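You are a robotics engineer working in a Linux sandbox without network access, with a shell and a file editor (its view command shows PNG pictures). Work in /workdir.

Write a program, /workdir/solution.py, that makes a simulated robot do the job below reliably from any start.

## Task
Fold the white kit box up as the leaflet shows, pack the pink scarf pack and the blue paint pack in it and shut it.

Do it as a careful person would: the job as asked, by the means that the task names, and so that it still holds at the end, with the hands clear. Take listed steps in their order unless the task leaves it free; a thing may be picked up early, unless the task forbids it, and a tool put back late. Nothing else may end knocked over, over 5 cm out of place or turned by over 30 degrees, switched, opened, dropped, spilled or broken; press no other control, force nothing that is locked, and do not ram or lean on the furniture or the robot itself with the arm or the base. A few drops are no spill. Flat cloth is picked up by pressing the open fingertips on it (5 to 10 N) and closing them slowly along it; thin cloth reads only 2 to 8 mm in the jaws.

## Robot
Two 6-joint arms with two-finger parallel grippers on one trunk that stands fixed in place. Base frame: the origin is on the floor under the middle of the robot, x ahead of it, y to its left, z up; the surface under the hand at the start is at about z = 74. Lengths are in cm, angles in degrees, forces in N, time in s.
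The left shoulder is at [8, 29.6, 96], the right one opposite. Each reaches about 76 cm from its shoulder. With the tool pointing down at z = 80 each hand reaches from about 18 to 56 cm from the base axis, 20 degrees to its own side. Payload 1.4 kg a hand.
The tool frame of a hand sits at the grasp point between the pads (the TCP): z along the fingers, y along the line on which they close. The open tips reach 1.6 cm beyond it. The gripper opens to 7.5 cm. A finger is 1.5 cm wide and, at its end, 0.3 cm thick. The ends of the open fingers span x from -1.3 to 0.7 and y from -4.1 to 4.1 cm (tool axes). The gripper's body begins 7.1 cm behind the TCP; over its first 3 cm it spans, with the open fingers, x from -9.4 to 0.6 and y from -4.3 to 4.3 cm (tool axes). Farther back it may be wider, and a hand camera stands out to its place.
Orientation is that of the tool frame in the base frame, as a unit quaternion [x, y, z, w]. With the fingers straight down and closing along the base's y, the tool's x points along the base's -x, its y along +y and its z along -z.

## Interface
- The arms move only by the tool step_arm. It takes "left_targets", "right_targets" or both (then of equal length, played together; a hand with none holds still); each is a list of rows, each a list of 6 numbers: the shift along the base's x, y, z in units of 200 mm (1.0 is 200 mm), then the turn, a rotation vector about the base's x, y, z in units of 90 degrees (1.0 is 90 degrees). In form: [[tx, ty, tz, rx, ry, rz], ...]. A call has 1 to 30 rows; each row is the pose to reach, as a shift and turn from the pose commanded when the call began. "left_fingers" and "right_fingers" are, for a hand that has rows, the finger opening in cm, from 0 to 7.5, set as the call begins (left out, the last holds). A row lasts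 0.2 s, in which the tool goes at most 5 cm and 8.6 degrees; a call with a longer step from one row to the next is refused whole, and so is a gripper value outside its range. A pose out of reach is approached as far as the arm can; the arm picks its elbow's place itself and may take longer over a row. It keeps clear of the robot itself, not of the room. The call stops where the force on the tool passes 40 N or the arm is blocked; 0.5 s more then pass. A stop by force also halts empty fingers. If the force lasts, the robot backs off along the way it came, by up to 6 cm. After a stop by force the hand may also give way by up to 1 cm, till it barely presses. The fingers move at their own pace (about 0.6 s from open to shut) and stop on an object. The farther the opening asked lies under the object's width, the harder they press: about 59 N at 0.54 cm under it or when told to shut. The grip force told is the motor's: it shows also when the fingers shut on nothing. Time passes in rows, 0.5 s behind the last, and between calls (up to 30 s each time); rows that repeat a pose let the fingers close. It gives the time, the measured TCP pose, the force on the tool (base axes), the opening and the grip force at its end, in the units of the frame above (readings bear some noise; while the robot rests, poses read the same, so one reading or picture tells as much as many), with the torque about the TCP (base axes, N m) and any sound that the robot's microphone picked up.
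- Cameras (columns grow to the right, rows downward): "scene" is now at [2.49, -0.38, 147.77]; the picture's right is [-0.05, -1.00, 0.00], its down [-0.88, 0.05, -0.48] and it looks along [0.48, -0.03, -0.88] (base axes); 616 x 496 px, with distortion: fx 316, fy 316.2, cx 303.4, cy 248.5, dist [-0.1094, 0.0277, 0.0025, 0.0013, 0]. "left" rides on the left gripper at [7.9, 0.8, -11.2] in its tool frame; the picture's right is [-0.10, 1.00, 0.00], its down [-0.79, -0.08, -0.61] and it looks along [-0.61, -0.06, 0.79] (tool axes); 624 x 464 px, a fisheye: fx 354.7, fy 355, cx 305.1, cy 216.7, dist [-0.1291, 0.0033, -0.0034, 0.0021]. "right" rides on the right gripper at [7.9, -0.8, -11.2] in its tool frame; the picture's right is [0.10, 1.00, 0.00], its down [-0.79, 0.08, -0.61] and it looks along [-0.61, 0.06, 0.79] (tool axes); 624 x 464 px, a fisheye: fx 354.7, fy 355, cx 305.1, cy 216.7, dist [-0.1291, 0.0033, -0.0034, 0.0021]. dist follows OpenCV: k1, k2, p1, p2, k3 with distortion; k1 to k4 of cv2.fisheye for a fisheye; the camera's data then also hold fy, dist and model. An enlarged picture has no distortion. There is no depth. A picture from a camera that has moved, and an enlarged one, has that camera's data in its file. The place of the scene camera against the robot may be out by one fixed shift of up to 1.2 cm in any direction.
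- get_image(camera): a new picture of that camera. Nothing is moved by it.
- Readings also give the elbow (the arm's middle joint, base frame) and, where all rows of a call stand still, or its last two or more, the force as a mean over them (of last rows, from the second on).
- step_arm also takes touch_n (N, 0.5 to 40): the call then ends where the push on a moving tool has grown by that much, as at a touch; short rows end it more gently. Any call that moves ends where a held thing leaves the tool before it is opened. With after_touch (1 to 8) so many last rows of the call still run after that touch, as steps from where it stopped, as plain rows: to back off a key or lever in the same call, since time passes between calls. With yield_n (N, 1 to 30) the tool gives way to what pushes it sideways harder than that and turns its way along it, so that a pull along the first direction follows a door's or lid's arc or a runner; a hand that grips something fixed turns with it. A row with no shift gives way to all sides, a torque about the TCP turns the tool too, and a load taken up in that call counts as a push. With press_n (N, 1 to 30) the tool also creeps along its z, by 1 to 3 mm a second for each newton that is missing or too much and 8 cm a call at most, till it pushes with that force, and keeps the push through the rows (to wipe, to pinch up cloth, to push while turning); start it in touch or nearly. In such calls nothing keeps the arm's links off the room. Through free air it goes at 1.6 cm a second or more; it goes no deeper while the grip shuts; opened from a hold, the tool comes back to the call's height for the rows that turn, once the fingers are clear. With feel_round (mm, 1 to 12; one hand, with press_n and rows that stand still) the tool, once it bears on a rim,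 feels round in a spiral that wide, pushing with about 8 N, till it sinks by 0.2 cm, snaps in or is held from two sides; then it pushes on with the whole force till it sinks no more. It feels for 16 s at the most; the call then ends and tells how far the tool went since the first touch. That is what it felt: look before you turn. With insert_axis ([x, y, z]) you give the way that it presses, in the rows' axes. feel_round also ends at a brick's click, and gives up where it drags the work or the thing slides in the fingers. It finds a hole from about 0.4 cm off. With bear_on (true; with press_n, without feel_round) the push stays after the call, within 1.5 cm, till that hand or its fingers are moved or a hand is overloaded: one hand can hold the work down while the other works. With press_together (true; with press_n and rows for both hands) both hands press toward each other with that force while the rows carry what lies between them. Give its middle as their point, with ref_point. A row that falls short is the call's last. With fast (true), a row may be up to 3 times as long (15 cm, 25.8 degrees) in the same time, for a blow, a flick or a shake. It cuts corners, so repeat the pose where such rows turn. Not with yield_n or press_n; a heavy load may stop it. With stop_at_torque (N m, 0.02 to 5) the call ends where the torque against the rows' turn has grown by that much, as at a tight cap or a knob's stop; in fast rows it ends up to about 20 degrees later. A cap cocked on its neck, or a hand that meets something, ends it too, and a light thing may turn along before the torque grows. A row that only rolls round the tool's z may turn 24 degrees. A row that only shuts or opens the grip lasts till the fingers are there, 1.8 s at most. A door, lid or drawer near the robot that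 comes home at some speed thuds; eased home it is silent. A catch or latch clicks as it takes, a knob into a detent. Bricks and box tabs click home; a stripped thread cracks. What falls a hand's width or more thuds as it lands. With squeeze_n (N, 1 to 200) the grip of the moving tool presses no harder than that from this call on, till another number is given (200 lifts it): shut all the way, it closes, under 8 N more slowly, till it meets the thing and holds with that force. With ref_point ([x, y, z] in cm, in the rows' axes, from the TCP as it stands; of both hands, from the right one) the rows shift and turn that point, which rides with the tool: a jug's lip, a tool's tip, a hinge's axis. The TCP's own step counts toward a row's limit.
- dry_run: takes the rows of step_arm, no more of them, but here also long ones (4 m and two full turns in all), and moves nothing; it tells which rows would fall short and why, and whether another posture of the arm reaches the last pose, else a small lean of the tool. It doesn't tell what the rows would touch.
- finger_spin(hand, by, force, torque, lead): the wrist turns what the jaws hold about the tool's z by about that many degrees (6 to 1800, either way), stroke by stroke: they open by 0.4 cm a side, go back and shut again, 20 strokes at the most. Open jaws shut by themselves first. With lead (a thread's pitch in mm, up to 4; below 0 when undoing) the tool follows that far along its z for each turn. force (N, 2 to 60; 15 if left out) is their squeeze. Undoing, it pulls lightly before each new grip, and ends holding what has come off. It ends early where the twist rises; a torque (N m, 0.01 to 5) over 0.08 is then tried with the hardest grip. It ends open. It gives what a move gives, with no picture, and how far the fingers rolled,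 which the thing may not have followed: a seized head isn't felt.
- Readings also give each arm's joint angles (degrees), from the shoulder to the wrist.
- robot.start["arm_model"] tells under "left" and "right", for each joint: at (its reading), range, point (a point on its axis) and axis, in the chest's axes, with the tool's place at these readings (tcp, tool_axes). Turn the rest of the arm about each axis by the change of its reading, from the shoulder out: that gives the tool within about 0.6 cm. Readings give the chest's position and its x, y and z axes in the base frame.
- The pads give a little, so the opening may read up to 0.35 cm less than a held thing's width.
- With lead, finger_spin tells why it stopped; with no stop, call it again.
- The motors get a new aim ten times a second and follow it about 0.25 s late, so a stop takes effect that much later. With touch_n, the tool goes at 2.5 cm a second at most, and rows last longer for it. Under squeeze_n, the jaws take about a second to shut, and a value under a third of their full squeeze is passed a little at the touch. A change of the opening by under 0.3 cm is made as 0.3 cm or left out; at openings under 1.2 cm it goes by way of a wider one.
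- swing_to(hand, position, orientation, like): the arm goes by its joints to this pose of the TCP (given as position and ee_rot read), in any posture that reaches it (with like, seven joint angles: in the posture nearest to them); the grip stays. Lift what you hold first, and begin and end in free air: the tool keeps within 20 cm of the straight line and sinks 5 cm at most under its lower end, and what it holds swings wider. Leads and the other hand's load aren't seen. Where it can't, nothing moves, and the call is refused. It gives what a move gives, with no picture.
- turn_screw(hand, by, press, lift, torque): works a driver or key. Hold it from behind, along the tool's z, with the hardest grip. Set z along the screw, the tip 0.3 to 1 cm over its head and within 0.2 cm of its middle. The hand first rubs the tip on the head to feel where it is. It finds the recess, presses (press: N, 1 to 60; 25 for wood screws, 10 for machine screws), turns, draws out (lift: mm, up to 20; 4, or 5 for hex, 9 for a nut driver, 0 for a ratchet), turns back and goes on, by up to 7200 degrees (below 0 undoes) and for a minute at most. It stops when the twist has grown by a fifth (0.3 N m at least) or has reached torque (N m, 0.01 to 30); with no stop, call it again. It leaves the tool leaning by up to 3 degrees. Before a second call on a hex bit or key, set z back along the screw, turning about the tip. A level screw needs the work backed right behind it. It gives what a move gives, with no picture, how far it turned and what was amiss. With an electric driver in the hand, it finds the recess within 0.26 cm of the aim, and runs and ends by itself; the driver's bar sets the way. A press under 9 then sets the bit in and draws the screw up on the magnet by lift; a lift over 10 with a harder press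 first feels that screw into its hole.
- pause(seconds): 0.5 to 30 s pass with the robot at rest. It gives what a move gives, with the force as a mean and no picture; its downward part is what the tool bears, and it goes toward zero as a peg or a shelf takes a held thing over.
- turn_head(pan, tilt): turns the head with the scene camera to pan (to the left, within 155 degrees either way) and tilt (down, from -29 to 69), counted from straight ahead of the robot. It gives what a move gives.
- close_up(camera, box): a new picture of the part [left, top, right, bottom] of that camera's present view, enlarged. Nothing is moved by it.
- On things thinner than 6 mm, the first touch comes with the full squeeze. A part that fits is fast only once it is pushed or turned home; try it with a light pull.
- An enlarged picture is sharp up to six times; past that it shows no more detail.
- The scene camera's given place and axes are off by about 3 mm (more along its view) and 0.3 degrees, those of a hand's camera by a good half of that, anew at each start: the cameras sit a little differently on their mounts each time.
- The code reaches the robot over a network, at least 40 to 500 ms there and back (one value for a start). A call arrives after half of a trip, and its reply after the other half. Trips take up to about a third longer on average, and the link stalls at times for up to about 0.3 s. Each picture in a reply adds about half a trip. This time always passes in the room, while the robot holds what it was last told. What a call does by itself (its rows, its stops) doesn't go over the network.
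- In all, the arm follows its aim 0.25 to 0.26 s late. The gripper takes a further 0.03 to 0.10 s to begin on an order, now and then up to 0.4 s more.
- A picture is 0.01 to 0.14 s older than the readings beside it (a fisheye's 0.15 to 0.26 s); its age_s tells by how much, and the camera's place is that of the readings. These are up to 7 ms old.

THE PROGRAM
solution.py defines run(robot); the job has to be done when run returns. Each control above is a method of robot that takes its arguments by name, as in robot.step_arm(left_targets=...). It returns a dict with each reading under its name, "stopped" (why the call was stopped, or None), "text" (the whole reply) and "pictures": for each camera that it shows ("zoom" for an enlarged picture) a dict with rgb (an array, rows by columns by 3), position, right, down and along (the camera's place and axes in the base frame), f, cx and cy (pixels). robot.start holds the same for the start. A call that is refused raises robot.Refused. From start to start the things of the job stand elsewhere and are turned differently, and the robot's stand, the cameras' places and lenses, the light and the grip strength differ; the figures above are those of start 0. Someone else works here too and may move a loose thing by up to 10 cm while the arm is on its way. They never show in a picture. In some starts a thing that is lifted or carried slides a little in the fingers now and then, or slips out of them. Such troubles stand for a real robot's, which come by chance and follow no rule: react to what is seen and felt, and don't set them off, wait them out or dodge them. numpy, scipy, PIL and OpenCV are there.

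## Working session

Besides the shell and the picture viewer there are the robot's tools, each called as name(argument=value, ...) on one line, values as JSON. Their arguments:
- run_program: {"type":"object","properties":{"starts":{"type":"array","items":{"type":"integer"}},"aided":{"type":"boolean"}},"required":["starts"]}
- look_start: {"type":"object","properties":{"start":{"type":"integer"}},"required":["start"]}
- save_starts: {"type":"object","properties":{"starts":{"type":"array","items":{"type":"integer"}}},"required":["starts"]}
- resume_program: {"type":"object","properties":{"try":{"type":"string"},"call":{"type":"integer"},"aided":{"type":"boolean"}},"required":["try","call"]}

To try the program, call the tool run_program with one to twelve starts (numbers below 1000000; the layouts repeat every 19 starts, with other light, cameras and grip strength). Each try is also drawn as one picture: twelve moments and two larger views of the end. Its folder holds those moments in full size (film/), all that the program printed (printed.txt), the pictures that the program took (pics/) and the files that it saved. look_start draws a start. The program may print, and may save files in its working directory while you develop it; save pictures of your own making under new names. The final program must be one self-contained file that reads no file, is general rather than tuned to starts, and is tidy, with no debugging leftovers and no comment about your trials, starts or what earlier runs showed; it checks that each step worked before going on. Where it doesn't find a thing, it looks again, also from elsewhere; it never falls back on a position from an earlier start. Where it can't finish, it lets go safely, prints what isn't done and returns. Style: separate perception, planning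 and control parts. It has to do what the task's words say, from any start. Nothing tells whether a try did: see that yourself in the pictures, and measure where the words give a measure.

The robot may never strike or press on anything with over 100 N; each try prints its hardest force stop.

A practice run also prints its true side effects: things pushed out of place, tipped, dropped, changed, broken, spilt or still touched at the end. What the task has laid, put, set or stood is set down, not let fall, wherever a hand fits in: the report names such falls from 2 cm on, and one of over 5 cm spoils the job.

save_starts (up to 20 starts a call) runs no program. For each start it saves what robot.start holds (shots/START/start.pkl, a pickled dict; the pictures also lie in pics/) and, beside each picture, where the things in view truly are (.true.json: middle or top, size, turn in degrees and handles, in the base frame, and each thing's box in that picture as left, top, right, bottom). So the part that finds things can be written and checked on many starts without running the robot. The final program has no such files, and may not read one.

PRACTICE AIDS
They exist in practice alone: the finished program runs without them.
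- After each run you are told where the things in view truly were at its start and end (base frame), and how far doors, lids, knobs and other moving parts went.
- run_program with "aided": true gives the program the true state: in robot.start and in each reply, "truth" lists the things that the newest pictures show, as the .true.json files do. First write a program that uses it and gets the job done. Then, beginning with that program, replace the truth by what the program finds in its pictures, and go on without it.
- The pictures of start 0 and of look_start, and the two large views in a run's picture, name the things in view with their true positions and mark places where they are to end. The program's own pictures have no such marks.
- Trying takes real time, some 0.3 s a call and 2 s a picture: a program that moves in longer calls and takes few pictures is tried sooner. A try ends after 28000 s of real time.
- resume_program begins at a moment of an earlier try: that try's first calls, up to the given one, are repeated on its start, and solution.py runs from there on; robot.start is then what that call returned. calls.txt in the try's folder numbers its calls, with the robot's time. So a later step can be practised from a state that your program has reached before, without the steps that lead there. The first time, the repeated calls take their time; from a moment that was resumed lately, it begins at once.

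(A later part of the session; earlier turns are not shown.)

```bash
cd /workdir && wc -l src/* && ls tools && cp -r src /tmp/src_097 && grep -n "^class \|^def " src/5_steps.py
```

```text
   465 src/1_model.py
   446 src/2_perception.py
   278 src/3_planning.py
   360 src/4_control.py
  1087 src/5_steps.py
  2636 total
arms1.py
arms2.py
body0.py
body1.py
build.py
cal0.py
cal1.py
col0.py
dev.py
ed.py
evl.py
fit0.py
geo.py
kin.py
layouts.pkl
layouts.py
lb.py
lg.py
map0.py
mk.sh
mont.py
overlay.py
packs0.py
parked.py
sim.py
top.py
tr.sh
8:def leaning(lean, flip, pitch):
13:def spring_back(angle):
18:def spare_box(ways, box, without=()):
27:class Step:
49:class HeldStep(Step):
80:class Straddle:
123:class CreaseStep(Step):
143:class Lift(CreaseStep):
177:class Overfold(CreaseStep):
207:class FoldAstride(CreaseStep):
263:class FoldEar(HeldStep):
323:def ridge(wall):
328:def front_edge(box):
333:class FrontStep(HeldStep):
354:class RaiseFront(FrontStep):
397:class RollFront(FrontStep):
481:class LockFront(Step):
513:class PutPack(Step):
592:class DrawPack(Step):
669:def on_lid(wall, lid, along, inside=0.):
676:class Fork:
701:class LidStep(Step):
718:class RaiseLid(LidStep):
766:class ShutLid(LidStep):
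829:class PressLid(ShutLid):
849:class Slide(Step):
907:def due_steps(progress):
957:class Job:
1078:def run(robot):
```

```bash
cd /workdir && cat src/3_planning.py
```

```text
# ===================================================================================== planning

NO_FORCE = np.zeros(3)
# A pose puts the tool's point `at` on `point`; `force` is what the hand is to exert there.
Pose = namedtuple('Pose', 'point axes force at', defaults=(NO_FORCE, TIP))
PARK = {hand: Pose(np.array([28, 38. * sign, 98]), down(0, 10), at=np.zeros(3)) for hand, sign in SIGN.items()}
GOOD, FAIR = 8, 3.5        # ease of a pose: degrees to a joint's end, or eighths of a cm to an obstacle


def in_world(frame, pose):
    return Pose(frame.world(pose.point), frame.axes @ pose.axes, frame.axes @ pose.force, pose.at)


def in_frame(frame, pose):
    return Pose(frame.local(pose.point), frame.axes.T @ pose.axes, frame.axes.T @ pose.force, pose.at)


def raised(pose, height):
    return pose._replace(point=pose.point + height * Z)


def drawn_back(pose, distance):
    return pose._replace(point=pose.point - distance * pose.axes[:, 2])


def pushing(pose, force):
    return pose._replace(force=force)


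def centred(pose):
    """The same pose, with its force borne by both fingertips."""
    return Pose(pose.point + pose.axes @ (TIP - pose.at), pose.axes, pose.force)


def stacked(poses):
    """TCP places and axes of a list of poses."""
    return np.array([pose.point - pose.axes @ pose.at for pose in poses]), np.array([pose.axes for pose in poses])


class Way:
    """One way of doing a step: a hand, its key poses in the box frame and the points that must lie on the table."""

    def __init__(self, hand, poses, cost=0., feet=(), opening=7.5, **settings):
        self.hand, self.poses, self.cost, self.opening = hand, poses, cost, opening
        self.feet = np.reshape(feet, (-1, 3))
        self.helpers, self.limit = [], 30.           # the limit caps the ease that the poses alone would give
        self.path = np.zeros((0, 3))                 # the places through which it takes the box
        vars(self).update(settings)

    def needed(self, box):
        """Points that the hand and the box pass through."""
        tips = box.world([pose.point for pose in self.poses])
        return np.concatenate([tips + step for step in 3 * heading(np.arange(0, 360, 90))]
                              + [box.at(*place).rim() for place in self.path])

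    def resembles(self, other):
        these, those = self.poses[-1], other.poses[-1]
        return self.hand == other.hand and norm(these.point - those.point) < 2 and abs(these.axes - those.axes).max() < .2


class Scene:
    """What is known of the table, the things on it and the arms' errors."""

    def __init__(self):
        self.table = self.box = self.leaflet = self.carried = None
        self.packs, self.packed = {}, {}           # still loose; packed, and given in the box's frame
        self.locked = False                        # the front wall's tabs have clicked home
        self.errors = {hand: ArmError(hand) for hand in SIGN}
        self.failures = []                         # steps and ways that have failed with the box in its present place

    def without(self, names):
        """This scene with some of the loose packs taken away."""
        scene = copy.copy(self)
        scene.packs = {name: pack for name, pack in self.packs.items() if name not in names}
        return scene

    def loose_points(self, but=None):
        return np.concatenate([np.zeros((0, 3))] + [pack.rim() for name, pack in self.packs.items() if name != but])

    def joints(self, hand, tcp, axes):
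        """Roughly the joint readings at these true poses."""
        return inverse(hand, tcp - self.errors[hand].shift, axes) - self.errors[hand].offset

    def ease(self, hand, tcp, axes, forces=NO_FORCE):
        """How far poses are from the joints' ends, the trunk, the table, the leaflet and being too soft."""
        q = self.joints(hand, tcp, axes)
        ease = np.array(joint_margin(q))
        within = ease > 0
        chain = forward(hand, q[within])
        centres = cover(chain)
        gap = fixture_gap(chain, centres)
        if self.leaflet:
            centres = centres + (tcp[within] - chain.tcp)[:, None]
            gap = np.minimum(gap, (self.leaflet.gap(centres) - COVER_RADII).min(-1))
        ease[within] = np.minimum(ease[within], 8 * gap)
        if forces.any():
            command, lag = give(hand, q[within], forces[within])
            ease[within] = np.minimum.reduce([ease[within], GOOD + 3 + MOST_LAG - lag, 8 * trunk_gap(cover(forward(hand, command)))])
        return ease

    def rate(self, ways, places):
        """The ease of each way (columns) with the box at each place (rows of x, y, yaw)."""
        origins, turned = np.c_[places[:, :2], np.full(len(places), TABLE)], rot(Z, places[:, 2])
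        ratings = np.tile([float(way.limit) for way in ways], (len(places), 1))
        for column, way in enumerate(ways):
            if len(way.feet):
                ratings[:, column] = np.minimum(way.limit, -8 * outside(self.table, placed(origins, turned, way.feet)).max(1))
        for hand, key in itertools.product(SIGN, range(max((len(way.poses) for way in ways), default=0))):
            columns = np.flatnonzero([way.hand == hand and key < len(way.poses) for way in ways])
            rows, picks = np.nonzero(ratings[:, columns] > 0)
            if len(rows):
                poses = [ways[column].poses[key] for column in columns]
                (tcp, axes), forces = stacked(poses), np.array([pose.force for pose in poses])
                ease = self.ease(hand, origins[rows] + dot(turned[rows], tcp[picks, None]), turned[rows] @ axes[picks],
                                 dot(turned[rows], forces[picks, None]))
                ratings[rows, columns[picks]] = np.minimum(ratings[rows, columns[picks]], ease)
        return ratings

    def way_balls(self, ways, box):
        """The arm's balls at each key pose of these ways of one hand."""
        tcp, axes = stacked([pose for way in ways for pose in way.poses])
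        q = self.errors[ways[0].hand].joints_for(box.world(tcp), box.axes @ axes)
        return balls(forward(ways[0].hand, q.reshape(len(ways), -1, 6)))

    def ranked(self, ways, box, least):
        """The ways that are easy enough with the box there, best first."""
        ease = self.rate(ways, np.array([[box.x, box.y, box.yaw]]))[0]
        for way, value in zip(ways, ease):
            way.ease = value
        return sorted((way for way in ways if way.ease >= least),
                      key=lambda way: way.cost - 2 * min(way.ease, 12) - .4 * min(way.ease, 25))

    def promising(self, step, ways, box):
        """Makes the ways dearer that have failed once with the box there, and drops those that have failed twice."""
        failed = [way for name, way in self.failures if name == str(step) and box is self.box]
        faults = [sum(map(way.resembles, failed)) for way in ways]
        for way, count in zip(ways, faults):
            way.cost += 6 * count
        return [way for way, count in zip(ways, faults) if count < 2]

    def choose(self, step, box, least):
        """The best way of doing a step with the box there, with the other hand's parts in it; None if there is none."""
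        loose, roles = self.loose_points(step.pack), {}

        def helper(way, batches, keys):
            taken = self.way_balls([way], box)[:, keys]
            for batch, wanted in batches:
                apart = np.flatnonzero(arm_gap(wanted, taken).min(1) > 1.5 + least / 8)
                if len(apart):
                    return batch[apart[0]]
            return None

        def batched(ways):
            ways = self.ranked(ways, box, least)[:900]
            return [(ways[k:k + 60], self.way_balls(ways[k:k + 60], box)) for k in range(0, len(ways), 60)]

        for way in self.ranked(self.promising(step, step.ways(self, box), box), box, least)[:20]:
            tcp, axes = stacked([in_world(box, pose) for pose in way.poses])
            if hand_gap(tcp + axes @ TIP, axes, way.opening, loose).min() < .6:
                continue
            other = OTHER[way.hand]
            if other not in roles:
                roles[other] = [(batched(ways), keys) for ways, keys in step.roles(self, box, other)]
            way.helpers = [helper(way, *role) for role in roles[other]]
            if all(way.helpers):
                return way
        return None

    def room(self, box, places):
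        """How far the box at these places keeps from the leaflet, the packs, the trunk and the table's border."""
        origins, turned = np.c_[places[:, :2], np.full(len(places), TABLE)], rot(Z, places[:, 2])
        rim = placed(origins, turned, box.local(box.rim()[::2]))
        middle = placed(origins, turned, np.array([[-6., 0, 0], [2, 0, 0]]))
        gaps = [-outside(self.table, middle).max(1) - 3, np.hypot(rim[..., 0], rim[..., 1]).min(1) - 13,
                np.maximum(rim[..., 0] - CHEST_FRONT, TABLE + 1.2 - rim[..., 2] + 2).min(1)]
        if self.leaflet:
            gaps.append(self.leaflet.gap(rim).min(1))
        for pack in self.packs.values():
            beside = abs(pack.local(rim)[..., :2]) - pack.size[:2] / 2
            gaps.append(np.minimum(beside.max(-1).min(1), norm((origins - pack.origin)[:, :2]) - 12))
        return np.min(gaps, 0)

    def open_places(self, box):
        """Places to which the box can be slid in a straight line."""
        here = np.array([box.x, box.y, box.yaw])
        grid = np.array(list(itertools.product(range(24, 58, 2), range(-24, 26, 2), range(-60, 61, 6))), float)
        grid[:, 2] += box.yaw
        allowed = min(self.room(box, here[None])[0] - .2, .7)
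        for share, least in ((1, 1.5), (.5, allowed), (.25, allowed), (.75, allowed), (.1, allowed)):
            parts = np.array_split(here + (grid - here) * share, len(grid) // 500 + 1)
            grid = grid[np.concatenate([self.room(box, part) for part in parts]) > least]
        return grid

    def better_place(self, agenda, slide, least):
        """A place for the box that allows the first of these (step, box) pairs and as many more as can be."""
        box = self.box
        places, here = self.open_places(box), np.array([box.x, box.y, box.yaw])
        grips = self.ranked(slide.ways(self, box), box, least)
        places = places[norm((places - here) * [1, 1, .3]) > 3]
        places = places[self.rate(grips, places).max(1, initial=0) >= least]
        merit, count = np.zeros(len(places)), np.zeros(len(places))
        alive = np.arange(len(places))
        for number, (step, state) in enumerate(agenda):
            nowhere = state.at(-999, 0, 0)
            ways = step.ways(self, nowhere)
            ease = step.rate(self, nowhere, ways, places[alive])
            value = np.where(ease >= least + 1, np.minimum(ease, 20) - [way.cost / 2 for way in ways], -99)
            value = value.max(1, initial=-99)
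            alive, value = alive[value > -99], value[value > -99]
            merit[alive] += value
            count[alive] = number + 1
            if not len(alive):
                break
        corners = placed(places * [1, 1, 0], rot(Z, places[:, 2]), np.c_[PANELS['base'].outline, np.zeros(4)])
        effort = .15 * norm((places - here) * [1, 1, .3]) + 1.5 * np.maximum(outside(self.table, corners).max(1), 0)
        order = np.argsort(effort - 100 * count - merit / np.maximum(count, 1))
        tried = []
        for place in places[order[count[order] > 0]]:
            if len(tried) < 30 and all(norm((place - other) * [1, 1, .3]) > 2.5 for other in tried):
                tried.append(place)
                way = slide.way_to(self, grips, place, least)
                if way and self.choose(agenda[0][0], box.at(*place), least):
                    return way
        return None

    def route(self, hand, start, goal, opening, other, load=None):
        """Joint angles along a clear path between two postures, and the least room on it."""
        count = int(np.clip(abs(goal - start).max() / 6, 3, 60))
        share = np.linspace(0, 1, count + 1)[1:, None]
        tcp, axes = forward(hand, start + (goal - start) * share)[:2]
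        bows = np.array(list(itertools.product((0, 5, 10, -5), SIGN[hand] * np.array([0, 8, 16]), (0, 3, 7, 13))))
        tcp = tcp + bows[:, None] * np.sin(np.pi * share) ** .7
        q = inverse(hand, tcp, np.broadcast_to(axes, tcp.shape + (3,)))
        chain = forward(hand, q)
        true_tcp, true_axes = forward(hand, q + self.errors[hand].offset)[:2]
        true_tcp = true_tcp + self.errors[hand].shift
        tips, centres = true_tcp + true_axes @ TIP, cover(chain)
        gaps = [joint_margin(q) / 4 + .5, fixture_gap(chain, centres) + .5, arm_gap(balls(chain), other) - 1,
                tips[..., 2] - TABLE - 1]
        if self.leaflet:
            gaps.append((self.leaflet.gap(centres + (true_tcp - chain.tcp)[..., None, :]) - COVER_RADII).min(-1) + .5)
        if self.box:
            things = np.r_[self.box.rim(1.), self.loose_points(load and load.name)]
            gaps.append(hand_gap(tips, true_axes, opening, things) + .5)
            if load and len(things):
                beside = norm((things - tips[..., None, :])[..., :2]) - load.size[0] / 2 - 3
                gaps.append(np.maximum(beside, tips[..., None, 2] - things[:, 2] - .2).min(-1) + 1)
        room = np.nan_to_num(np.min(gaps, 0), nan=-9)
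        wanted = np.minimum(3, 1.2 + 12 * np.minimum(share, 1 - share)[:, 0])
        best = (np.minimum(room - wanted, 0)[:, :-1].min(1) - .01 * abs(bows).sum(1)).argmax()
        return q[best], room[best, :-1].min()

    def viewpoints(self, hand, camera, count):
        """Varied poses from which a hand's camera (its place and axis in the tool frame) sees much of the blank."""
        random = np.random.default_rng(0)
        tips = random.uniform([22, -30, TABLE + 9], [62, 28, TABLE + 17], (3000, 3))
        bearings = atan(*(tips - shoulder(hand))[:, 1::-1].T)
        angles = random.uniform([-20, -50, -100], [45, 50, 100], (3000, 3))
        axes = down(bearings, angles[:, 0], angles[:, 1]) @ rot(Z, angles[:, 2])
        tcp = tips - axes @ TIP
        rays = unit(self.box.world(RIM[RIM_CUT][::3]) - (tcp + axes @ camera[0])[:, None])
        seen = (dot(rays, (axes @ camera[1])[:, None]) > cos(42)).mean(1)
        usable = (self.ease(hand, tcp, axes) > 14) & (seen > .3)
        if self.leaflet:
            usable &= self.leaflet.gap(placed(tcp, axes, HAND_COVER)).min(1) > 7
        tips, axes, q, seen = tips[usable], axes[usable], inverse(hand, tcp, axes)[usable], seen[usable]
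        if len(q) < count:
            return []
        features = q * [2, 2, 1.5, 1, 1, .5]
        chosen = [int(seen.argmax())]
        while len(chosen) < count:
            chosen.append(int((norm(features[:, None] - features[chosen]).min(1) * np.sqrt(seen)).argmax()))
        tour = chosen[:1]
        while len(tour) < count:
            tour.append(min(set(chosen) - set(tour), key=lambda k: abs(q[k] - q[tour[-1]]).max()))
        return [Pose(tips[k], axes[k]) for k in tour]
```

```bash
cd /workdir && sed -n 1,80p src/5_steps.py && sed -n 510,1087p src/5_steps.py
```

```text
# ============================================================================= steps of the job

Progress = namedtuple('Progress', 'box locked packed tries')


def leaning(lean, flip, pitch):
    """Tool axes that close along u, with the fingers tipped toward u by lean."""
    return rot(-Y, lean) @ down(-90 * flip, pitch)


def spring_back(angle):
    """Where a crease comes to rest after it has been bent this far."""
    return .67 * angle - 11


def spare_box(ways, box, without=()):
    """Makes those ways dearer in which the hand would brush raised parts of the box."""
    points = box.local(box.rim(1.2, without))
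    for way in ways:
        tcp, axes = stacked(way.poses)
        way.cost += 12 * max(0, .5 - hand_gap(tcp + axes @ TIP, axes, way.opening, points).min())
    return ways


class Step:
    """A piece of the job: its ways, its motions, what should come of it and what has to be measured after it."""
    pack = None

    def roles(self, scene, box, hand):
        """For each part that the other hand plays: its ways, and the key poses of the step that go with it."""
        return []

    def rate(self, scene, box, ways, places):
        """The ease of these ways (columns), were the box at each of the places (rows)."""
        return scene.rate(ways, places)

    def outcome(self, progress):
        return progress._replace(box=progress.box.folded(self.folds(progress.box)))

    def folds(self, box):
        return {}

    def doubts(self, box):
        return []


class HeldStep(Step):
    """A step during which the other hand holds the blank down with its shut fingertips."""

    def roles(self, scene, box, hand):
        ways, points = [], np.r_[box.rim(1.2), scene.loose_points()]
        angles = np.array(list(itertools.product((-15, 0, 15, 30, 42), range(-45, 46, 15), range(-105, 106, 30))))
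        costs = .3 * (abs(angles[:, 0] - 10) + abs(angles[:, 1])) + .04 * abs(angles[:, 2])
        for spot in self.spots(box):
            point = np.r_[spot, CARD]
            tip = box.world(point)
            axes = down(atan(*(tip - shoulder(hand))[1::-1]), angles[:, 0], angles[:, 1]) @ rot(Z, angles[:, 2])
            tips, near = np.tile(tip, (len(axes), 1)), points[norm(points - tip) < 18]
            gap = np.minimum(hand_gap(tips, axes, 0, near), hand_gap(tips + 3 * Z, axes, 0, near))
            usable = (gap > .5) & (scene.ease(hand, tips + 8 * Z - axes @ TIP, axes) > FAIR)
            ways += [Way(hand, [Pose(point, box.axes.T @ axes[k], -13 * Z)], costs[k] + 8 * max(0, 1.5 - gap[k]), point)
                     for k in np.flatnonzero(usable)]
        return [(ways, slice(None))]

    def perform(self, eyes, way):
        box, press = eyes.scene.box, way.helpers[0].poses[0]
        holder, hand, spot = Hand(eyes, OTHER[way.hand], box), Hand(eyes, way.hand, box), pushing(press, NO_FORCE)
        holder.approach(raised(spot, 8), 0)
        holder.go([raised(spot, .8), raised(spot, -.25)], step=2)
        holder.go(press._replace(point=holder.tip()), step=1)
        self.work(hand, way, box)
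        hand.park()
        holder.go([spot, raised(spot, 8)], step=2)


# -------------------------------------------------------------------- panels that lie on the table

class Straddle:

# ---------------------------------------------------------------------------------------- packs

class PutPack(Step):
    """Takes a pack by its long sides and sets it down in the box."""
    HALVES = ([(u, 0, 90) for u in (-3.4, -3.1, -2.8)], [(u, 0, 90) for u in (2.2, 2.5, 2.8, 3.1)],
              [(-.5, v, 0) for v in (3.2, 3.6, 4)], [(-.5, -v, 0) for v in (3.2, 3.6, 4)])
    HEIGHT = 6.5

    def __init__(self, name):
        self.pack = name

    def __str__(self):
        return f'pack the {self.pack}'

    def grasp(self, pack, flip, pitch, offset):
        return in_world(pack, Pose(offset * heading(flip) + (pack.floor + .45 + .7 * sin(abs(pitch))) * Z, down(flip, pitch)))

    def grasps(self, scene, box):
        """The best grasps (cost, ease, hand, flip, pitch, offset) with which the pack can be taken where it lies."""
        pack, best = scene.packs[self.pack], []
        points = np.r_[box.rim(1.), scene.loose_points(self.pack)]
        for hand, flip in itertools.product(SIGN, (0, 180)):
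            grasps = []
            for pitch, offset in itertools.product(range(-10, 36, 5), (0, -2.5, 2.5)):
                pose = self.grasp(pack, flip, pitch, offset)
                ease = scene.ease(hand, *stacked([pose, raised(pose, self.HEIGHT)])).min()
                if ease > FAIR and hand_gap(pose.point, pose.axes, self.spread(pack), points) > 0:
                    grasps.append((.25 * abs(pitch) + 2 * abs(offset), ease, hand, flip, pitch, offset))
            best += sorted(grasps, key=lambda grasp: grasp[0] - 2 * min(grasp[1], 12))[:5]
        return best

    def spread(self, pack):
        """The opening with which the fingers come down beside a pack."""
        return pack.size[1] + 1.2 if pack.floor else 7.4

    def ways(self, scene, box):
        ways, others = [], [pack for name, pack in scene.packed.items() if name != self.pack]
        points = np.concatenate([box.local(box.rim(1.))] + [pack.rim() - TABLE * Z for pack in others])
        opening = PACK_SIZES[self.pack][1] + .8
        grasps = self.grasps(scene, box) if self.pack in scene.packs else []
        for (cost, ease, hand, *grasp), half, half_turn in itertools.product(grasps, self.HALVES, (0, 180)):
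            slots = [Pack(self.pack, u, v, yaw + half_turn, CARD) for u, v, yaw in half]
            poses = [raised(self.grasp(slot, *grasp), -TABLE) for slot in slots if all(packs_apart(slot, other) for other in others)]
            gaps = [min(.4, hand_gap(pose.point, pose.axes, opening, points)) + .01 * norm(pose.point) for pose in poses]
            if max(gaps, default=-1) > 0:
                pose = poses[np.argmax(gaps)]
                ways.append(Way(hand, [pose, raised(pose, self.HEIGHT)], cost - 10 * max(gaps) + 3 * abs(sin(half[0][2])),
                                pose.point, opening, grasp=grasp, limit=ease))
        return ways

    def outcome(self, progress):
        return progress._replace(packed=progress.packed | {self.pack})

    def perform(self, eyes, way):
        scene, table = eyes.scene, Placed(0, 0, 0)
        pack, hand = scene.packs[self.pack], Hand(eyes, way.hand, table)
        grasp, width = raised(self.grasp(pack, *way.grasp), -TABLE), pack.size[1]
        hand.travel(raised(grasp, self.HEIGHT), self.spread(pack))
        eyes.check_pack(way.hand, pack)
        hand.go(grasp, step=2)
        hand.go(grasp, 0, squeeze_n=10, wait=7)
        hand.expect_grip(width - .8, width + .5)
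        scene.carried = pack
        try:
            hand.go(raised(grasp, self.HEIGHT), step=2)
            hand.frame = scene.box
            hand.approach(way.poses[1], None)
            hand.expect_grip(width - .8, width + .5)
            hand.go(way.poses[0], step=1.5)
        except Retry:
            if hand.opening() > width - .8:
                hand.frame = table
                hand.travel(raised(grasp, self.HEIGHT))
                hand.go(grasp, step=1.5)
            raise
        finally:
            scene.carried = None
        hand.grip(way.opening)
        hand.go(raised(way.poses[0], self.HEIGHT), step=2)


class DrawPack(Step):
    """Draws a pack, with shut fingertips pressed on it: to where it is easier to grasp, or off some needed points."""
    PUSH, DRAG, RADIUS = 5, 2, 6.5

    def __init__(self, name, needed=None):
        self.pack, self.needed = name, needed

    def __str__(self):
        return f'draw the {self.pack} ' + ('nearer' if self.needed is None else 'aside')

    def room(self, centres, points):
        """Room between a pack at these places, however it is turned, and the points."""
        return cKDTree(points[:, :2]).query(centres[..., :2])[0] - self.RADIUS

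    def handiness(self, scene, centres, yaws):
        """How easily a pack could be grasped at these places."""
        best = np.full(len(centres), -99.)
        for hand, flip, pitch in itertools.product(SIGN, (0, 180), (0, 10, 20)):
            axes = down(yaws + flip, pitch)
            ease = np.minimum(*(scene.ease(hand, centres + up * Z - axes @ TIP, axes) for up in (.6, 7)))
            best = np.maximum(best, np.minimum(ease, 16) - .2 * pitch)
        return best

    def shifts(self, scene, box, pack):
        """The best free straight paths for the pack, with their costs and how handy it lies after them."""
        shifts = np.array([far * heading(bearing) for far, bearing in itertools.product(range(4, 25, 2), range(0, 360, 10))])
        stops = pack.origin + shifts[:, None] * np.linspace(0, 1, 6)[:, None]
        room = np.minimum(self.room(stops, np.r_[box.rim(), scene.loose_points(self.pack)]), -outside(scene.table, stops) - 5)
        if scene.leaflet:
            room = np.minimum(room, scene.leaflet.gap(stops) - self.RADIUS)
        yaws = np.full(len(shifts), pack.yaw), atan(shifts[:, 1], shifts[:, 0])
        values = sum(self.handiness(scene, stops[:, -1], yaw) for yaw in yaws) / 2        # it may swing into line
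        costs = .3 * norm(shifts) + 2 * np.maximum(0, 2 - room[:, -1])
        if self.needed is None:
            now = self.handiness(scene, pack.origin[None], yaws[0][:1])
            costs, useful = costs - values, (values > now + 3) & (now <= GOOD)
        else:
            useful = (self.room(stops[:, -1], self.needed) > 2) & (self.room(pack.origin, self.needed) < 2)
        usable = np.flatnonzero(useful & (room.min(1) >= np.minimum(room[:, 0] - .3, 0)))
        return [(shifts[k], costs[k], values[k]) for k in usable[np.argsort(costs[usable])][:12]]

    def ways(self, scene, box):
        ways, pack = [], scene.packs[self.pack]
        things = np.r_[box.rim(1.), scene.loose_points(self.pack)]
        for (shift, cost, value), hand, offset in itertools.product(self.shifts(scene, box, pack), SIGN, (-3.5, 0, 3.5)):
            start = pack.world([offset, 0, pack.size[2] + .3])
            behind = max(0, (pack.origin - start) @ unit(shift))
            for pitch, spin in itertools.product(range(0, 66, 8), (0, -45, 45, -90, 90)):
                axes = down(atan(*(start - shoulder(hand))[1::-1]), pitch) @ rot(Z, spin)
                poses = [Pose(point, axes) for point in (start, start + 5 * Z, start + shift, start + shift + 5 * Z)]
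                if (scene.ease(hand, *stacked(poses)).min() > FAIR
                        and hand_gap(np.linspace(start, start + shift, 4), axes, 0, things).min() > .8):
                    ways.append(Way(hand, [in_frame(box, pose) for pose in poses],
                                    2 * cost + .1 * pitch + .03 * abs(spin) + 3 * behind, opening=0,
                                    limit=30 if value > GOOD or self.needed is not None else FAIR + 1, shift=shift))
        return ways

    def rate(self, scene, box, ways, places):
        origins, turned = np.c_[places[:, :2], np.full(len(places), TABLE)], rot(Z, places[:, 2])
        rims, start = placed(origins, turned, box.local(box.rim()[::3])), scene.packs[self.pack].origin
        clear = {shift: self.room(rims, np.linspace(start, start + shift, 8)).min(1) > 1
                 for shift in {tuple(way.shift) for way in ways}}
        return np.reshape([way.limit * clear[tuple(way.shift)] for way in ways], (len(ways), len(places))).T

    def perform(self, eyes, way):
        hand, (start, above, goal, over) = Hand(eyes, way.hand, eyes.scene.box), way.poses
        hand.travel(above, 0)
        eyes.check_pack(way.hand, eyes.scene.packs[self.pack])
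        hand.go(raised(start, .3), step=2)
        hand.go(pushing(start, -self.PUSH * Z), step=.7)
        force = self.DRAG * unit(goal.point - start.point) - self.PUSH * Z
        hand.go([Pose(point, start.axes, force) for point in np.linspace(start.point, goal.point, 6)], step=1.5)
        hand.go([goal, over], step=1.5)


# ------------------------------------------------------------------------------------------ lid

def on_lid(wall, lid, along, inside=0.):
    """The point so far along the lid from its crease and so far in from its middle plane."""
    slope = 180 - wall - lid
    return (np.array([-HALF_DEPTH, 0, CARD / 2]) + WALL * rising(180 - wall) + along * rising(slope)
            + inside * rising(slope - 90))


class Fork:
    """Poses of a hand astride the locked front wall; leaning outward, its inner finger is a ramp for the flap."""

    def __init__(self, flip, pitch, v):
        self.flip, self.pitch, self.v = flip, pitch, v

    def clamp(self, force=NO_FORCE):
        return Pose(np.array([7.81, self.v, 3.4]), leaning(0, self.flip, self.pitch), force)

    def opening(self, lean):
        return (1.05 + .9 * sin(lean)) / cos(lean)

    def ramp(self, lean, force=NO_FORCE):
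        axes = leaning(-lean, self.flip, self.pitch)
        return Pose(np.array([7.35, self.v, 5.36]) - .9 * rising(90 - lean), axes, force,
                    TIP - self.flip * self.opening(lean) / 2 * Y)

    def take(self, hand):
        hand.approach(raised(self.clamp(), 5), 3.2)
        hand.go(self.clamp(), step=2)
        hand.grip(0, 50, 6)
        hand.expect_grip(.5, 1.4)
        hand.go(self.clamp(-6 * Z), step=1)


class LidStep(Step):
    """A step on the lid, with the other hand on the front wall."""

    def ways(self, scene, box):
        return [Way(hand, self.key_poses(box, flip, pitch, v), .5 * abs(pitch) + .5 * abs(v), self.feet(v), 1,
                    flip=flip, pitch=pitch, v=v)
                for hand, flip, pitch, v in itertools.product(SIGN, (1, -1), (-10, 0, 10, 20, 30), (0, -3, 3))]

    def roles(self, scene, box, hand):
        forks = [Fork(*setting) for setting in itertools.product((1, -1), (-10, 0, 10, 20), (0, -2, 2, -4, 4))]
        ways = [Way(hand, self.fork_poses(fork), .7 * abs(fork.pitch) + .5 * abs(fork.v), 8 * X, 2, fork=fork) for fork in forks]
        return [(spare_box(ways, box, carried_by('front wall') + carried_by('back wall') + FRONT_EARS), slice(None))]

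    def doubts(self, box):
        return [[{'back wall': wall, 'lid': lid} for wall in range(0, 96, 5) for lid in range(-4, 97, 5)], angles_of('flap')]


class RaiseLid(LidStep):
    """Lifts the lid by its flap, so that a finger fits behind it."""
    TOP = 66

    def __str__(self):
        return 'raise the lid'

    def feet(self, v):
        return [np.zeros(3)]

    def carry(self, flip, pitch, v, angle, pull=0.):
        axes = leaning(-.22 * angle, flip, pitch)
        return Pose(on_lid(.6 * angle, .4 * angle, LID) + v * Y - 1.5 * axes[:, 2], axes, pull * rising(180 - .9 * angle))

    def key_poses(self, box, flip, pitch, v):
        poses = [self.carry(flip, pitch, v, angle) for angle in (0, 24, self.TOP)]
        return [poses[0], raised(poses[0], 5), raised(poses[1], 5), poses[2]]

    def fork_poses(self, fork):
        return [raised(fork.clamp(), 5)] + [fork.clamp()] * 3
< truncated lines 309-342 >
...rn 'shut the lid'

    def feet(self, v):
        return [np.zeros(3), 7 * X]

    def hook(self, flip, pitch, v, wall, lid, lean, depth, gap=0.):
        """Shut fingers laid behind the lid's far crease, reaching so deep past it."""
        axes = leaning(lean, flip, pitch)
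        return Pose(on_lid(wall, lid, LID + .1, -.1) + v * Y + depth * rising(lean - 90) - (.7 + gap) * rising(lean), axes)

    def push(self, flip, pitch, v, wall, lid, force=0.):
        return Pose(on_lid(wall, lid, 11, -.35) + v * Y, leaning(28, flip, pitch), force * rising(90 - wall - lid))

    def key_poses(self, box, flip, pitch, v):
        wall, lid = box['back wall'], box['lid']
        return ([self.hook(flip, pitch, v, wall, lid, 12, depth, 2) for depth in (-6, 3.2)]
                + [self.hook(flip, pitch, v, 44, 14, 28, 4.2)]
                + [self.push(flip, pitch, v, *angles) for angles in ((68, 24), (90, 30), (90, 63), (90, 79), (90, 90))])

    def fork_poses(self, fork):
        return ([raised(fork.clamp(), 5)] + [fork.clamp()] * 4
                + [fork.ramp(45), fork.ramp(17), drawn_back(fork.ramp(24), 7)])

    def folds(self, box):
        return {'back wall': 89, 'lid': 92, 'flap': 88}

    def perform(self, eyes, way):
        box, fork, stance = eyes.scene.box, way.helpers[0].fork, (way.flip, way.pitch, way.v)
        guide, hand = Hand(eyes, OTHER[way.hand], box), Hand(eyes, way.hand, box)

        def together(lid, force, pose, opening=None, **options):
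            eyes.arms.move({hand.name: [self.push(*stance, 90, lid, force)], guide.name: [pose]}, {guide.name: opening},
                           box, swing=4, **options)

        wall, lid = box['back wall'], box['lid']
        fork.take(guide)
        hand.approach(self.hook(*stance, wall, lid, 12, -6, 2), 0)
        hand.go(self.hook(*stance, wall, lid, 12, 3.2, 2), step=2.5)
        hand.go(self.hook(*stance, wall, lid, 20, 3.2), step=1)
        hand.go([self.hook(*stance, wall + (44 - wall) * k, lid + (14 - lid) * k, 20 + 8 * k, 3.2 + k)
                 for k in (.25, .5, .75, 1)], step=1.5)
        hand.go([self.push(*stance, *angles, 1.3) for angles in self.SWING], step=1.5)
        guide.go(fork.clamp(), 1.5, wait=2)
        guide.go([fork.ramp(lean, -X) for lean in (10, 25)], fork.opening(25), step=1.5, swing=5)
        guide.go(fork.ramp(45, -X), fork.opening(45), step=1.5, swing=5)
        hand.go([self.push(*stance, 90, lid, 2) for lid in (40, 50, 62)], step=1.5)
        for lid, force, lean in ((63, 2, 30), (65, 2, 15), (72, 4, 17), (79, 4, 24)):
            together(lid, force, fork.ramp(lean, -3 * X), fork.opening(lean), step=1, wait=1, squeeze_n=10)
        together(84, 5, drawn_back(fork.ramp(24), 2.5), step=.5)
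        guide.go(drawn_back(fork.ramp(24), 7))
        self.press(hand, stance)

    def press(self, hand, stance):
        hand.go(self.push(*stance, 90, 90, 10), step=1)
        hand.dwell()
        hand.go([self.push(*stance, 90, 90), raised(self.push(*stance, 90, 90), 6)], step=1)


class PressLid(ShutLid):
    """Presses a lid right down whose flap is already behind the front wall."""

    def __str__(self):
        return 'press the lid down'

    def key_poses(self, box, flip, pitch, v):
        return [raised(self.push(flip, pitch, v, 90, 90), height) for height in (0, 9)]

    def roles(self, scene, box, hand):
        return []

    def perform(self, eyes, way):
        hand = Hand(eyes, way.hand, eyes.scene.box)
        hand.approach(way.poses[1], 0)
        self.press(hand, (way.flip, way.pitch, way.v))


# ------------------------------------------------------------------------------ sliding the box

class Slide(Step):
    """Slides the box to a place where the hands reach what comes next."""

    def __str__(self):
        return 'slide the box'

    def ways(self, scene, box):
        grips = []
        for (side, sign), u, yaw, pitch in itertools.product(SIDES.items(), (-4, 0, 4), (0, 180), (-15, 0, 15, 30)):
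            lean = rot(X, sign * (box[f'{side} side'] - 90))
            if box[f'{side} side'] > 60:
                grips.append((Pose(np.array([u, sign * HALF_WIDTH, CARD / 2]) + 2.8 * lean[:, 2], lean @ down(yaw, pitch)),
                              .2 * abs(pitch) + .4 * abs(u), 3.5))
        if scene.locked:
            grips += [(Fork(flip, pitch, v).clamp(), .2 * abs(pitch) + .4 * abs(v), 3.5)
                      for flip, pitch, v in itertools.product((1, -1), (-15, 0, 15, 30), (-3, 0, 3))]
        ways = [Way(hand, [pose, raised(pose, 5)], cost, opening=opening) for pose, cost, opening in grips for hand in SIGN]
        if not scene.packed:
            presses = [Way(hand, [pose, raised(pose, 7)], 12 + .3 * abs(pitch), pose.point, 7.4)
                       for hand, u, yaw, pitch in itertools.product(SIGN, (-4, 0), range(0, 360, 30), (0, 15))
                       for pose in [Pose(np.array([u, 0, CARD]), down(yaw, pitch))]]
            ways += [way for way in spare_box(presses, box) if way.cost < 17]
        return ways

    def way_to(self, scene, grips, place, least):
        """The best of these grips that can be kept all the way to the place."""
        box = scene.box
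        path = np.linspace([box.x, box.y, box.yaw], place, 7)
        for grip, ease in zip(grips, scene.rate(grips, path).min(0)):
            tcp, axes = stacked([in_world(box.at(*stop), grip.poses[0]) for stop in path])
            if (ease >= least and abs(np.diff(scene.joints(grip.hand, tcp, axes), axis=0)).max() < 60
                    and hand_gap(tcp + axes @ TIP, axes, grip.opening, scene.loose_points()).min() > 1):
                grip.path = path
                return grip
        return None

    def perform(self, eyes, way):
        scene, grip, pressed = eyes.scene, way.poses[0], way.opening > 7
        hand, stops = Hand(eyes, way.hand, scene.box), [scene.box.at(*stop) for stop in way.path]
        hand.approach(way.poses[1], way.opening)
        hand.go(grip, step=2)
        if pressed:
            hand.go(pushing(grip, -8 * Z), step=1)
            drag = 2.5 * unit(stops[-1].world(grip.point) - stops[0].world(grip.point))
            path = [pushing(in_world(stop, grip), drag - 8 * Z) for stop in stops]
        else:
            hand.grip(0, 40, 6)
            hand.expect_grip(.1, 1.4)
            path = [in_world(stop, raised(grip, .2)) for stop in stops]
        hand.frame = scene.box = stops[-1]
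        eyes.arms.move({way.hand: path}, step=1.5, swing=3)
        hand.go(grip, step=1)
        hand.grip(way.opening)
        hand.go(way.poses[1])


# ====================================================================================== the job

def due_steps(progress):
    """The steps that may be done next, in the leaflet's order; none when the box is packed and shut."""
    box = progress.box

    def first_of(*stages):
        return next((steps for steps in stages if steps), [])

    def stand(name, least, beyond):
        """A panel is lifted till it can be pinched; what has been tried often gives way to the other."""
        lift, overfold = Lift(name), Overfold(name, beyond)
        enough = np.clip(18 + 8 * progress.tries[str(overfold)] - 3 * max(progress.tries[str(lift)] - 2, 0), 8, 45)
        return [] if box[name] >= least else [overfold if box[name] >= enough else lift]

    def short_of_square(step):
        """The step, if its crease is short of square; the oftener it has been tried, the less is asked."""
        return [step] if box[step.name] < 85 - progress.tries[str(step)] else []

    def square(name, least, beyond):
        return stand(name, least, beyond) or short_of_square(FoldAstride(name))

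    def side(name):
        free = max(box[NAMES[k]] for k in carried_by(name)[1:]) < 30
        return square(name, 68, 48) if free else stand(name, 58, 48)

    def ears(end):
        steps = []
        for name in (f'{side} {end} ear' for side in SIDES):
            steps += [FoldEar(name, 114)] if box[name] < 45 else short_of_square(FoldEar(name, 150))
        return steps

    pressed = progress.tries[str(LockFront())]
    if not progress.locked:
        if box['front wall'] > 84 and curl(box) > 150 and pressed <= progress.tries[str(RollFront())]:
            return [LockFront()]
        if box['front wall'] + curl(box) > 66:
            return [RollFront()]
        lift = [Lift('wall top')] if front_edge(box)[2] < .8 else []
        return first_of(side('right side') + side('left side'), ears('back') + (lift or ears('front')), [RaiseFront()])
    if not pressed:
        return [LockFront()]
    if box['back wall'] + box['lid'] > max(174 - 3 * progress.tries[str(PressLid())], 166):
        return []
    if box['back wall'] + box['lid'] > 150:
        return [PressLid()]
    if on_lid(box['back wall'], box['lid'], LID)[2] > 3.5 and len(progress.packed) == len(PACK_SIZES):
        return [ShutLid()]
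    return first_of(ears('back'), [PutPack(name) for name in PACK_SIZES if name not in progress.packed],
                    stand('flap', 52, 32) + square('right wing', 55, 32) + square('left wing', 55, 32), [RaiseLid()])


class Job:
    """Looks, chooses the next step, does it and looks again, till the box is shut."""
    TRIES = 9

    def __init__(self, robot):
        self.robot, self.scene = robot, Scene()
        self.arms = Arms(robot, self.scene)
        self.eyes = Eyes(self.arms)
        self.tries, self.last = Counter(), None

    def progress(self):
        return Progress(self.scene.box, self.scene.locked, frozenset(self.scene.packed), self.tries)

    def agenda(self, step):
        """This step and those that should follow, each with the box as it should be by then."""
        progress, agenda = self.progress(), []
        while step and len(agenda) < 12:
            agenda.append((step, progress.box))
            progress = step.outcome(progress)
            step = next(iter(due_steps(progress)), None)
        return agenda

    def at_once(self, scene, steps, least):
        """The first of these steps for which there is a way with the box where it is, and that way."""
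        return next(((step, way) for step in steps for way in [scene.choose(step, scene.box, least)] if way), None)

    def after_slide(self, scene, steps, least):
        """A slide of the box that allows one of these steps, and its way."""
        slide = Slide()
        return next(((slide, way) for step in sorted(steps, key=lambda step: isinstance(step, DrawPack))
                     for way in [scene.better_place(self.agenda(step), slide, least)] if way), None)

    def after_clearing(self, scene, steps, least):
        """The drawing aside of a pack that hinders these steps or the slide that they need, and its way."""
        others = [name for name in scene.packs if all(step.pack != name for step in steps)]
        for names in [[name] for name in others] + [others] * (len(others) > 1):
            cleared = scene.without(names)
            found = self.at_once(cleared, steps, least) or self.after_slide(cleared, steps, least)
            if found:
                needed = found[1].needed(scene.box)
                found = self.at_once(scene, [DrawPack(name, needed) for name in names], FAIR)
            if found:
                return found
        return None

    def plan(self, steps):
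        """One of these steps with a way of doing it, or else a move of the box or a pack that allows one."""
        means = self.at_once, self.after_slide, self.after_clearing
        options = list(itertools.product((GOOD, FAIR), means))
        if isinstance(self.last, Slide):
            options.insert(1, options.pop(len(means)))
        wanted = [step for put in steps for step in (DrawPack(put.pack), put)] if steps[0].pack else steps
        for least, mean in options:
            found = mean(self.scene, wanted, least)
            if found:
                return found
        raise Trouble(f'no way was found to {steps[0]}')

    def clear_hands(self):
        """Takes both hands off the work, the higher one first."""
        hands = sorted(SIGN, key=lambda hand: -self.arms.pose(hand).point[2])
        for hand in hands * 2:
            with suppress(Retry, self.robot.Refused):
                self.arms.withdraw(hand)
        return all(self.arms.parked.values())

    def prepare(self):
        for hand in SIGN:
            self.arms.park(hand)
        self.eyes.survey()
        for hand in SIGN:
            for _ in range(3):
                before = self.scene.box
                calibrated = self.eyes.calibrate(hand)
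                self.eyes.look(before)
                if calibrated and norm(self.scene.box.rim() - before.rim()).max() < .5:
                    break
            else:
                raise Trouble(f'the {hand} arm could not be calibrated')

    def attempt(self, step, way):
        """Does a step and measures what came of it."""
        scene, before, folds, failed = self.scene, self.scene.box, {}, False
        try:
            step.perform(self.eyes, way)
            folds = step.outcome(self.progress()).box.angles
            for hand in SIGN:
                self.arms.park(hand)
        except (Retry, self.robot.Refused) as reason:
            print(f'{step}: {reason}; looking again')
            failed = True
            if not self.clear_hands():
                raise Trouble('the hands could not be drawn back') from reason
        if not scene.locked and self.arms.clicks() >= TABS:
            scene.locked = True
            self.eyes.look(scene.box.folded(LOCKED))
        else:
            self.eyes.look(scene.box.folded(folds), step.doubts(scene.box))
        gains = [scene.box[name] - before[name] for name in step.folds(before)]
        if norm(scene.box.origin - before.origin) + .3 * abs(scene.box.yaw - before.yaw) > 2:
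            scene.failures.clear()
        elif failed or gains and sum(gains) < 1:
            scene.failures.append((str(step), way))

    def finish(self):
        while True:
            steps = due_steps(self.progress())
            if not steps:
                return
            self.eyes.look_round()
            if steps[0].pack or (self.last and self.last.pack):
                self.eyes.look_at_packs()
                steps = due_steps(self.progress())
            step, way = self.plan(steps)
            self.tries[str(step)] += 1
            if self.tries[str(step)] > self.TRIES * (1 + isinstance(step, Slide)):
                raise Trouble(f'could not {step}')
            self.attempt(step, way)
            self.last = step


def run(robot):
    job = Job(robot)
    try:
        job.prepare()
        job.finish()
        print('The box is folded, packed and shut.')
    except (Trouble, Retry, robot.Refused) as trouble:
        job.clear_hands()
        left = [str(step) for step, _ in job.agenda(due_steps(job.progress())[0])] if job.scene.box else ['the whole job']
        print(f'Stopped: {trouble}. Not done: {", ".join(left)}.')
```

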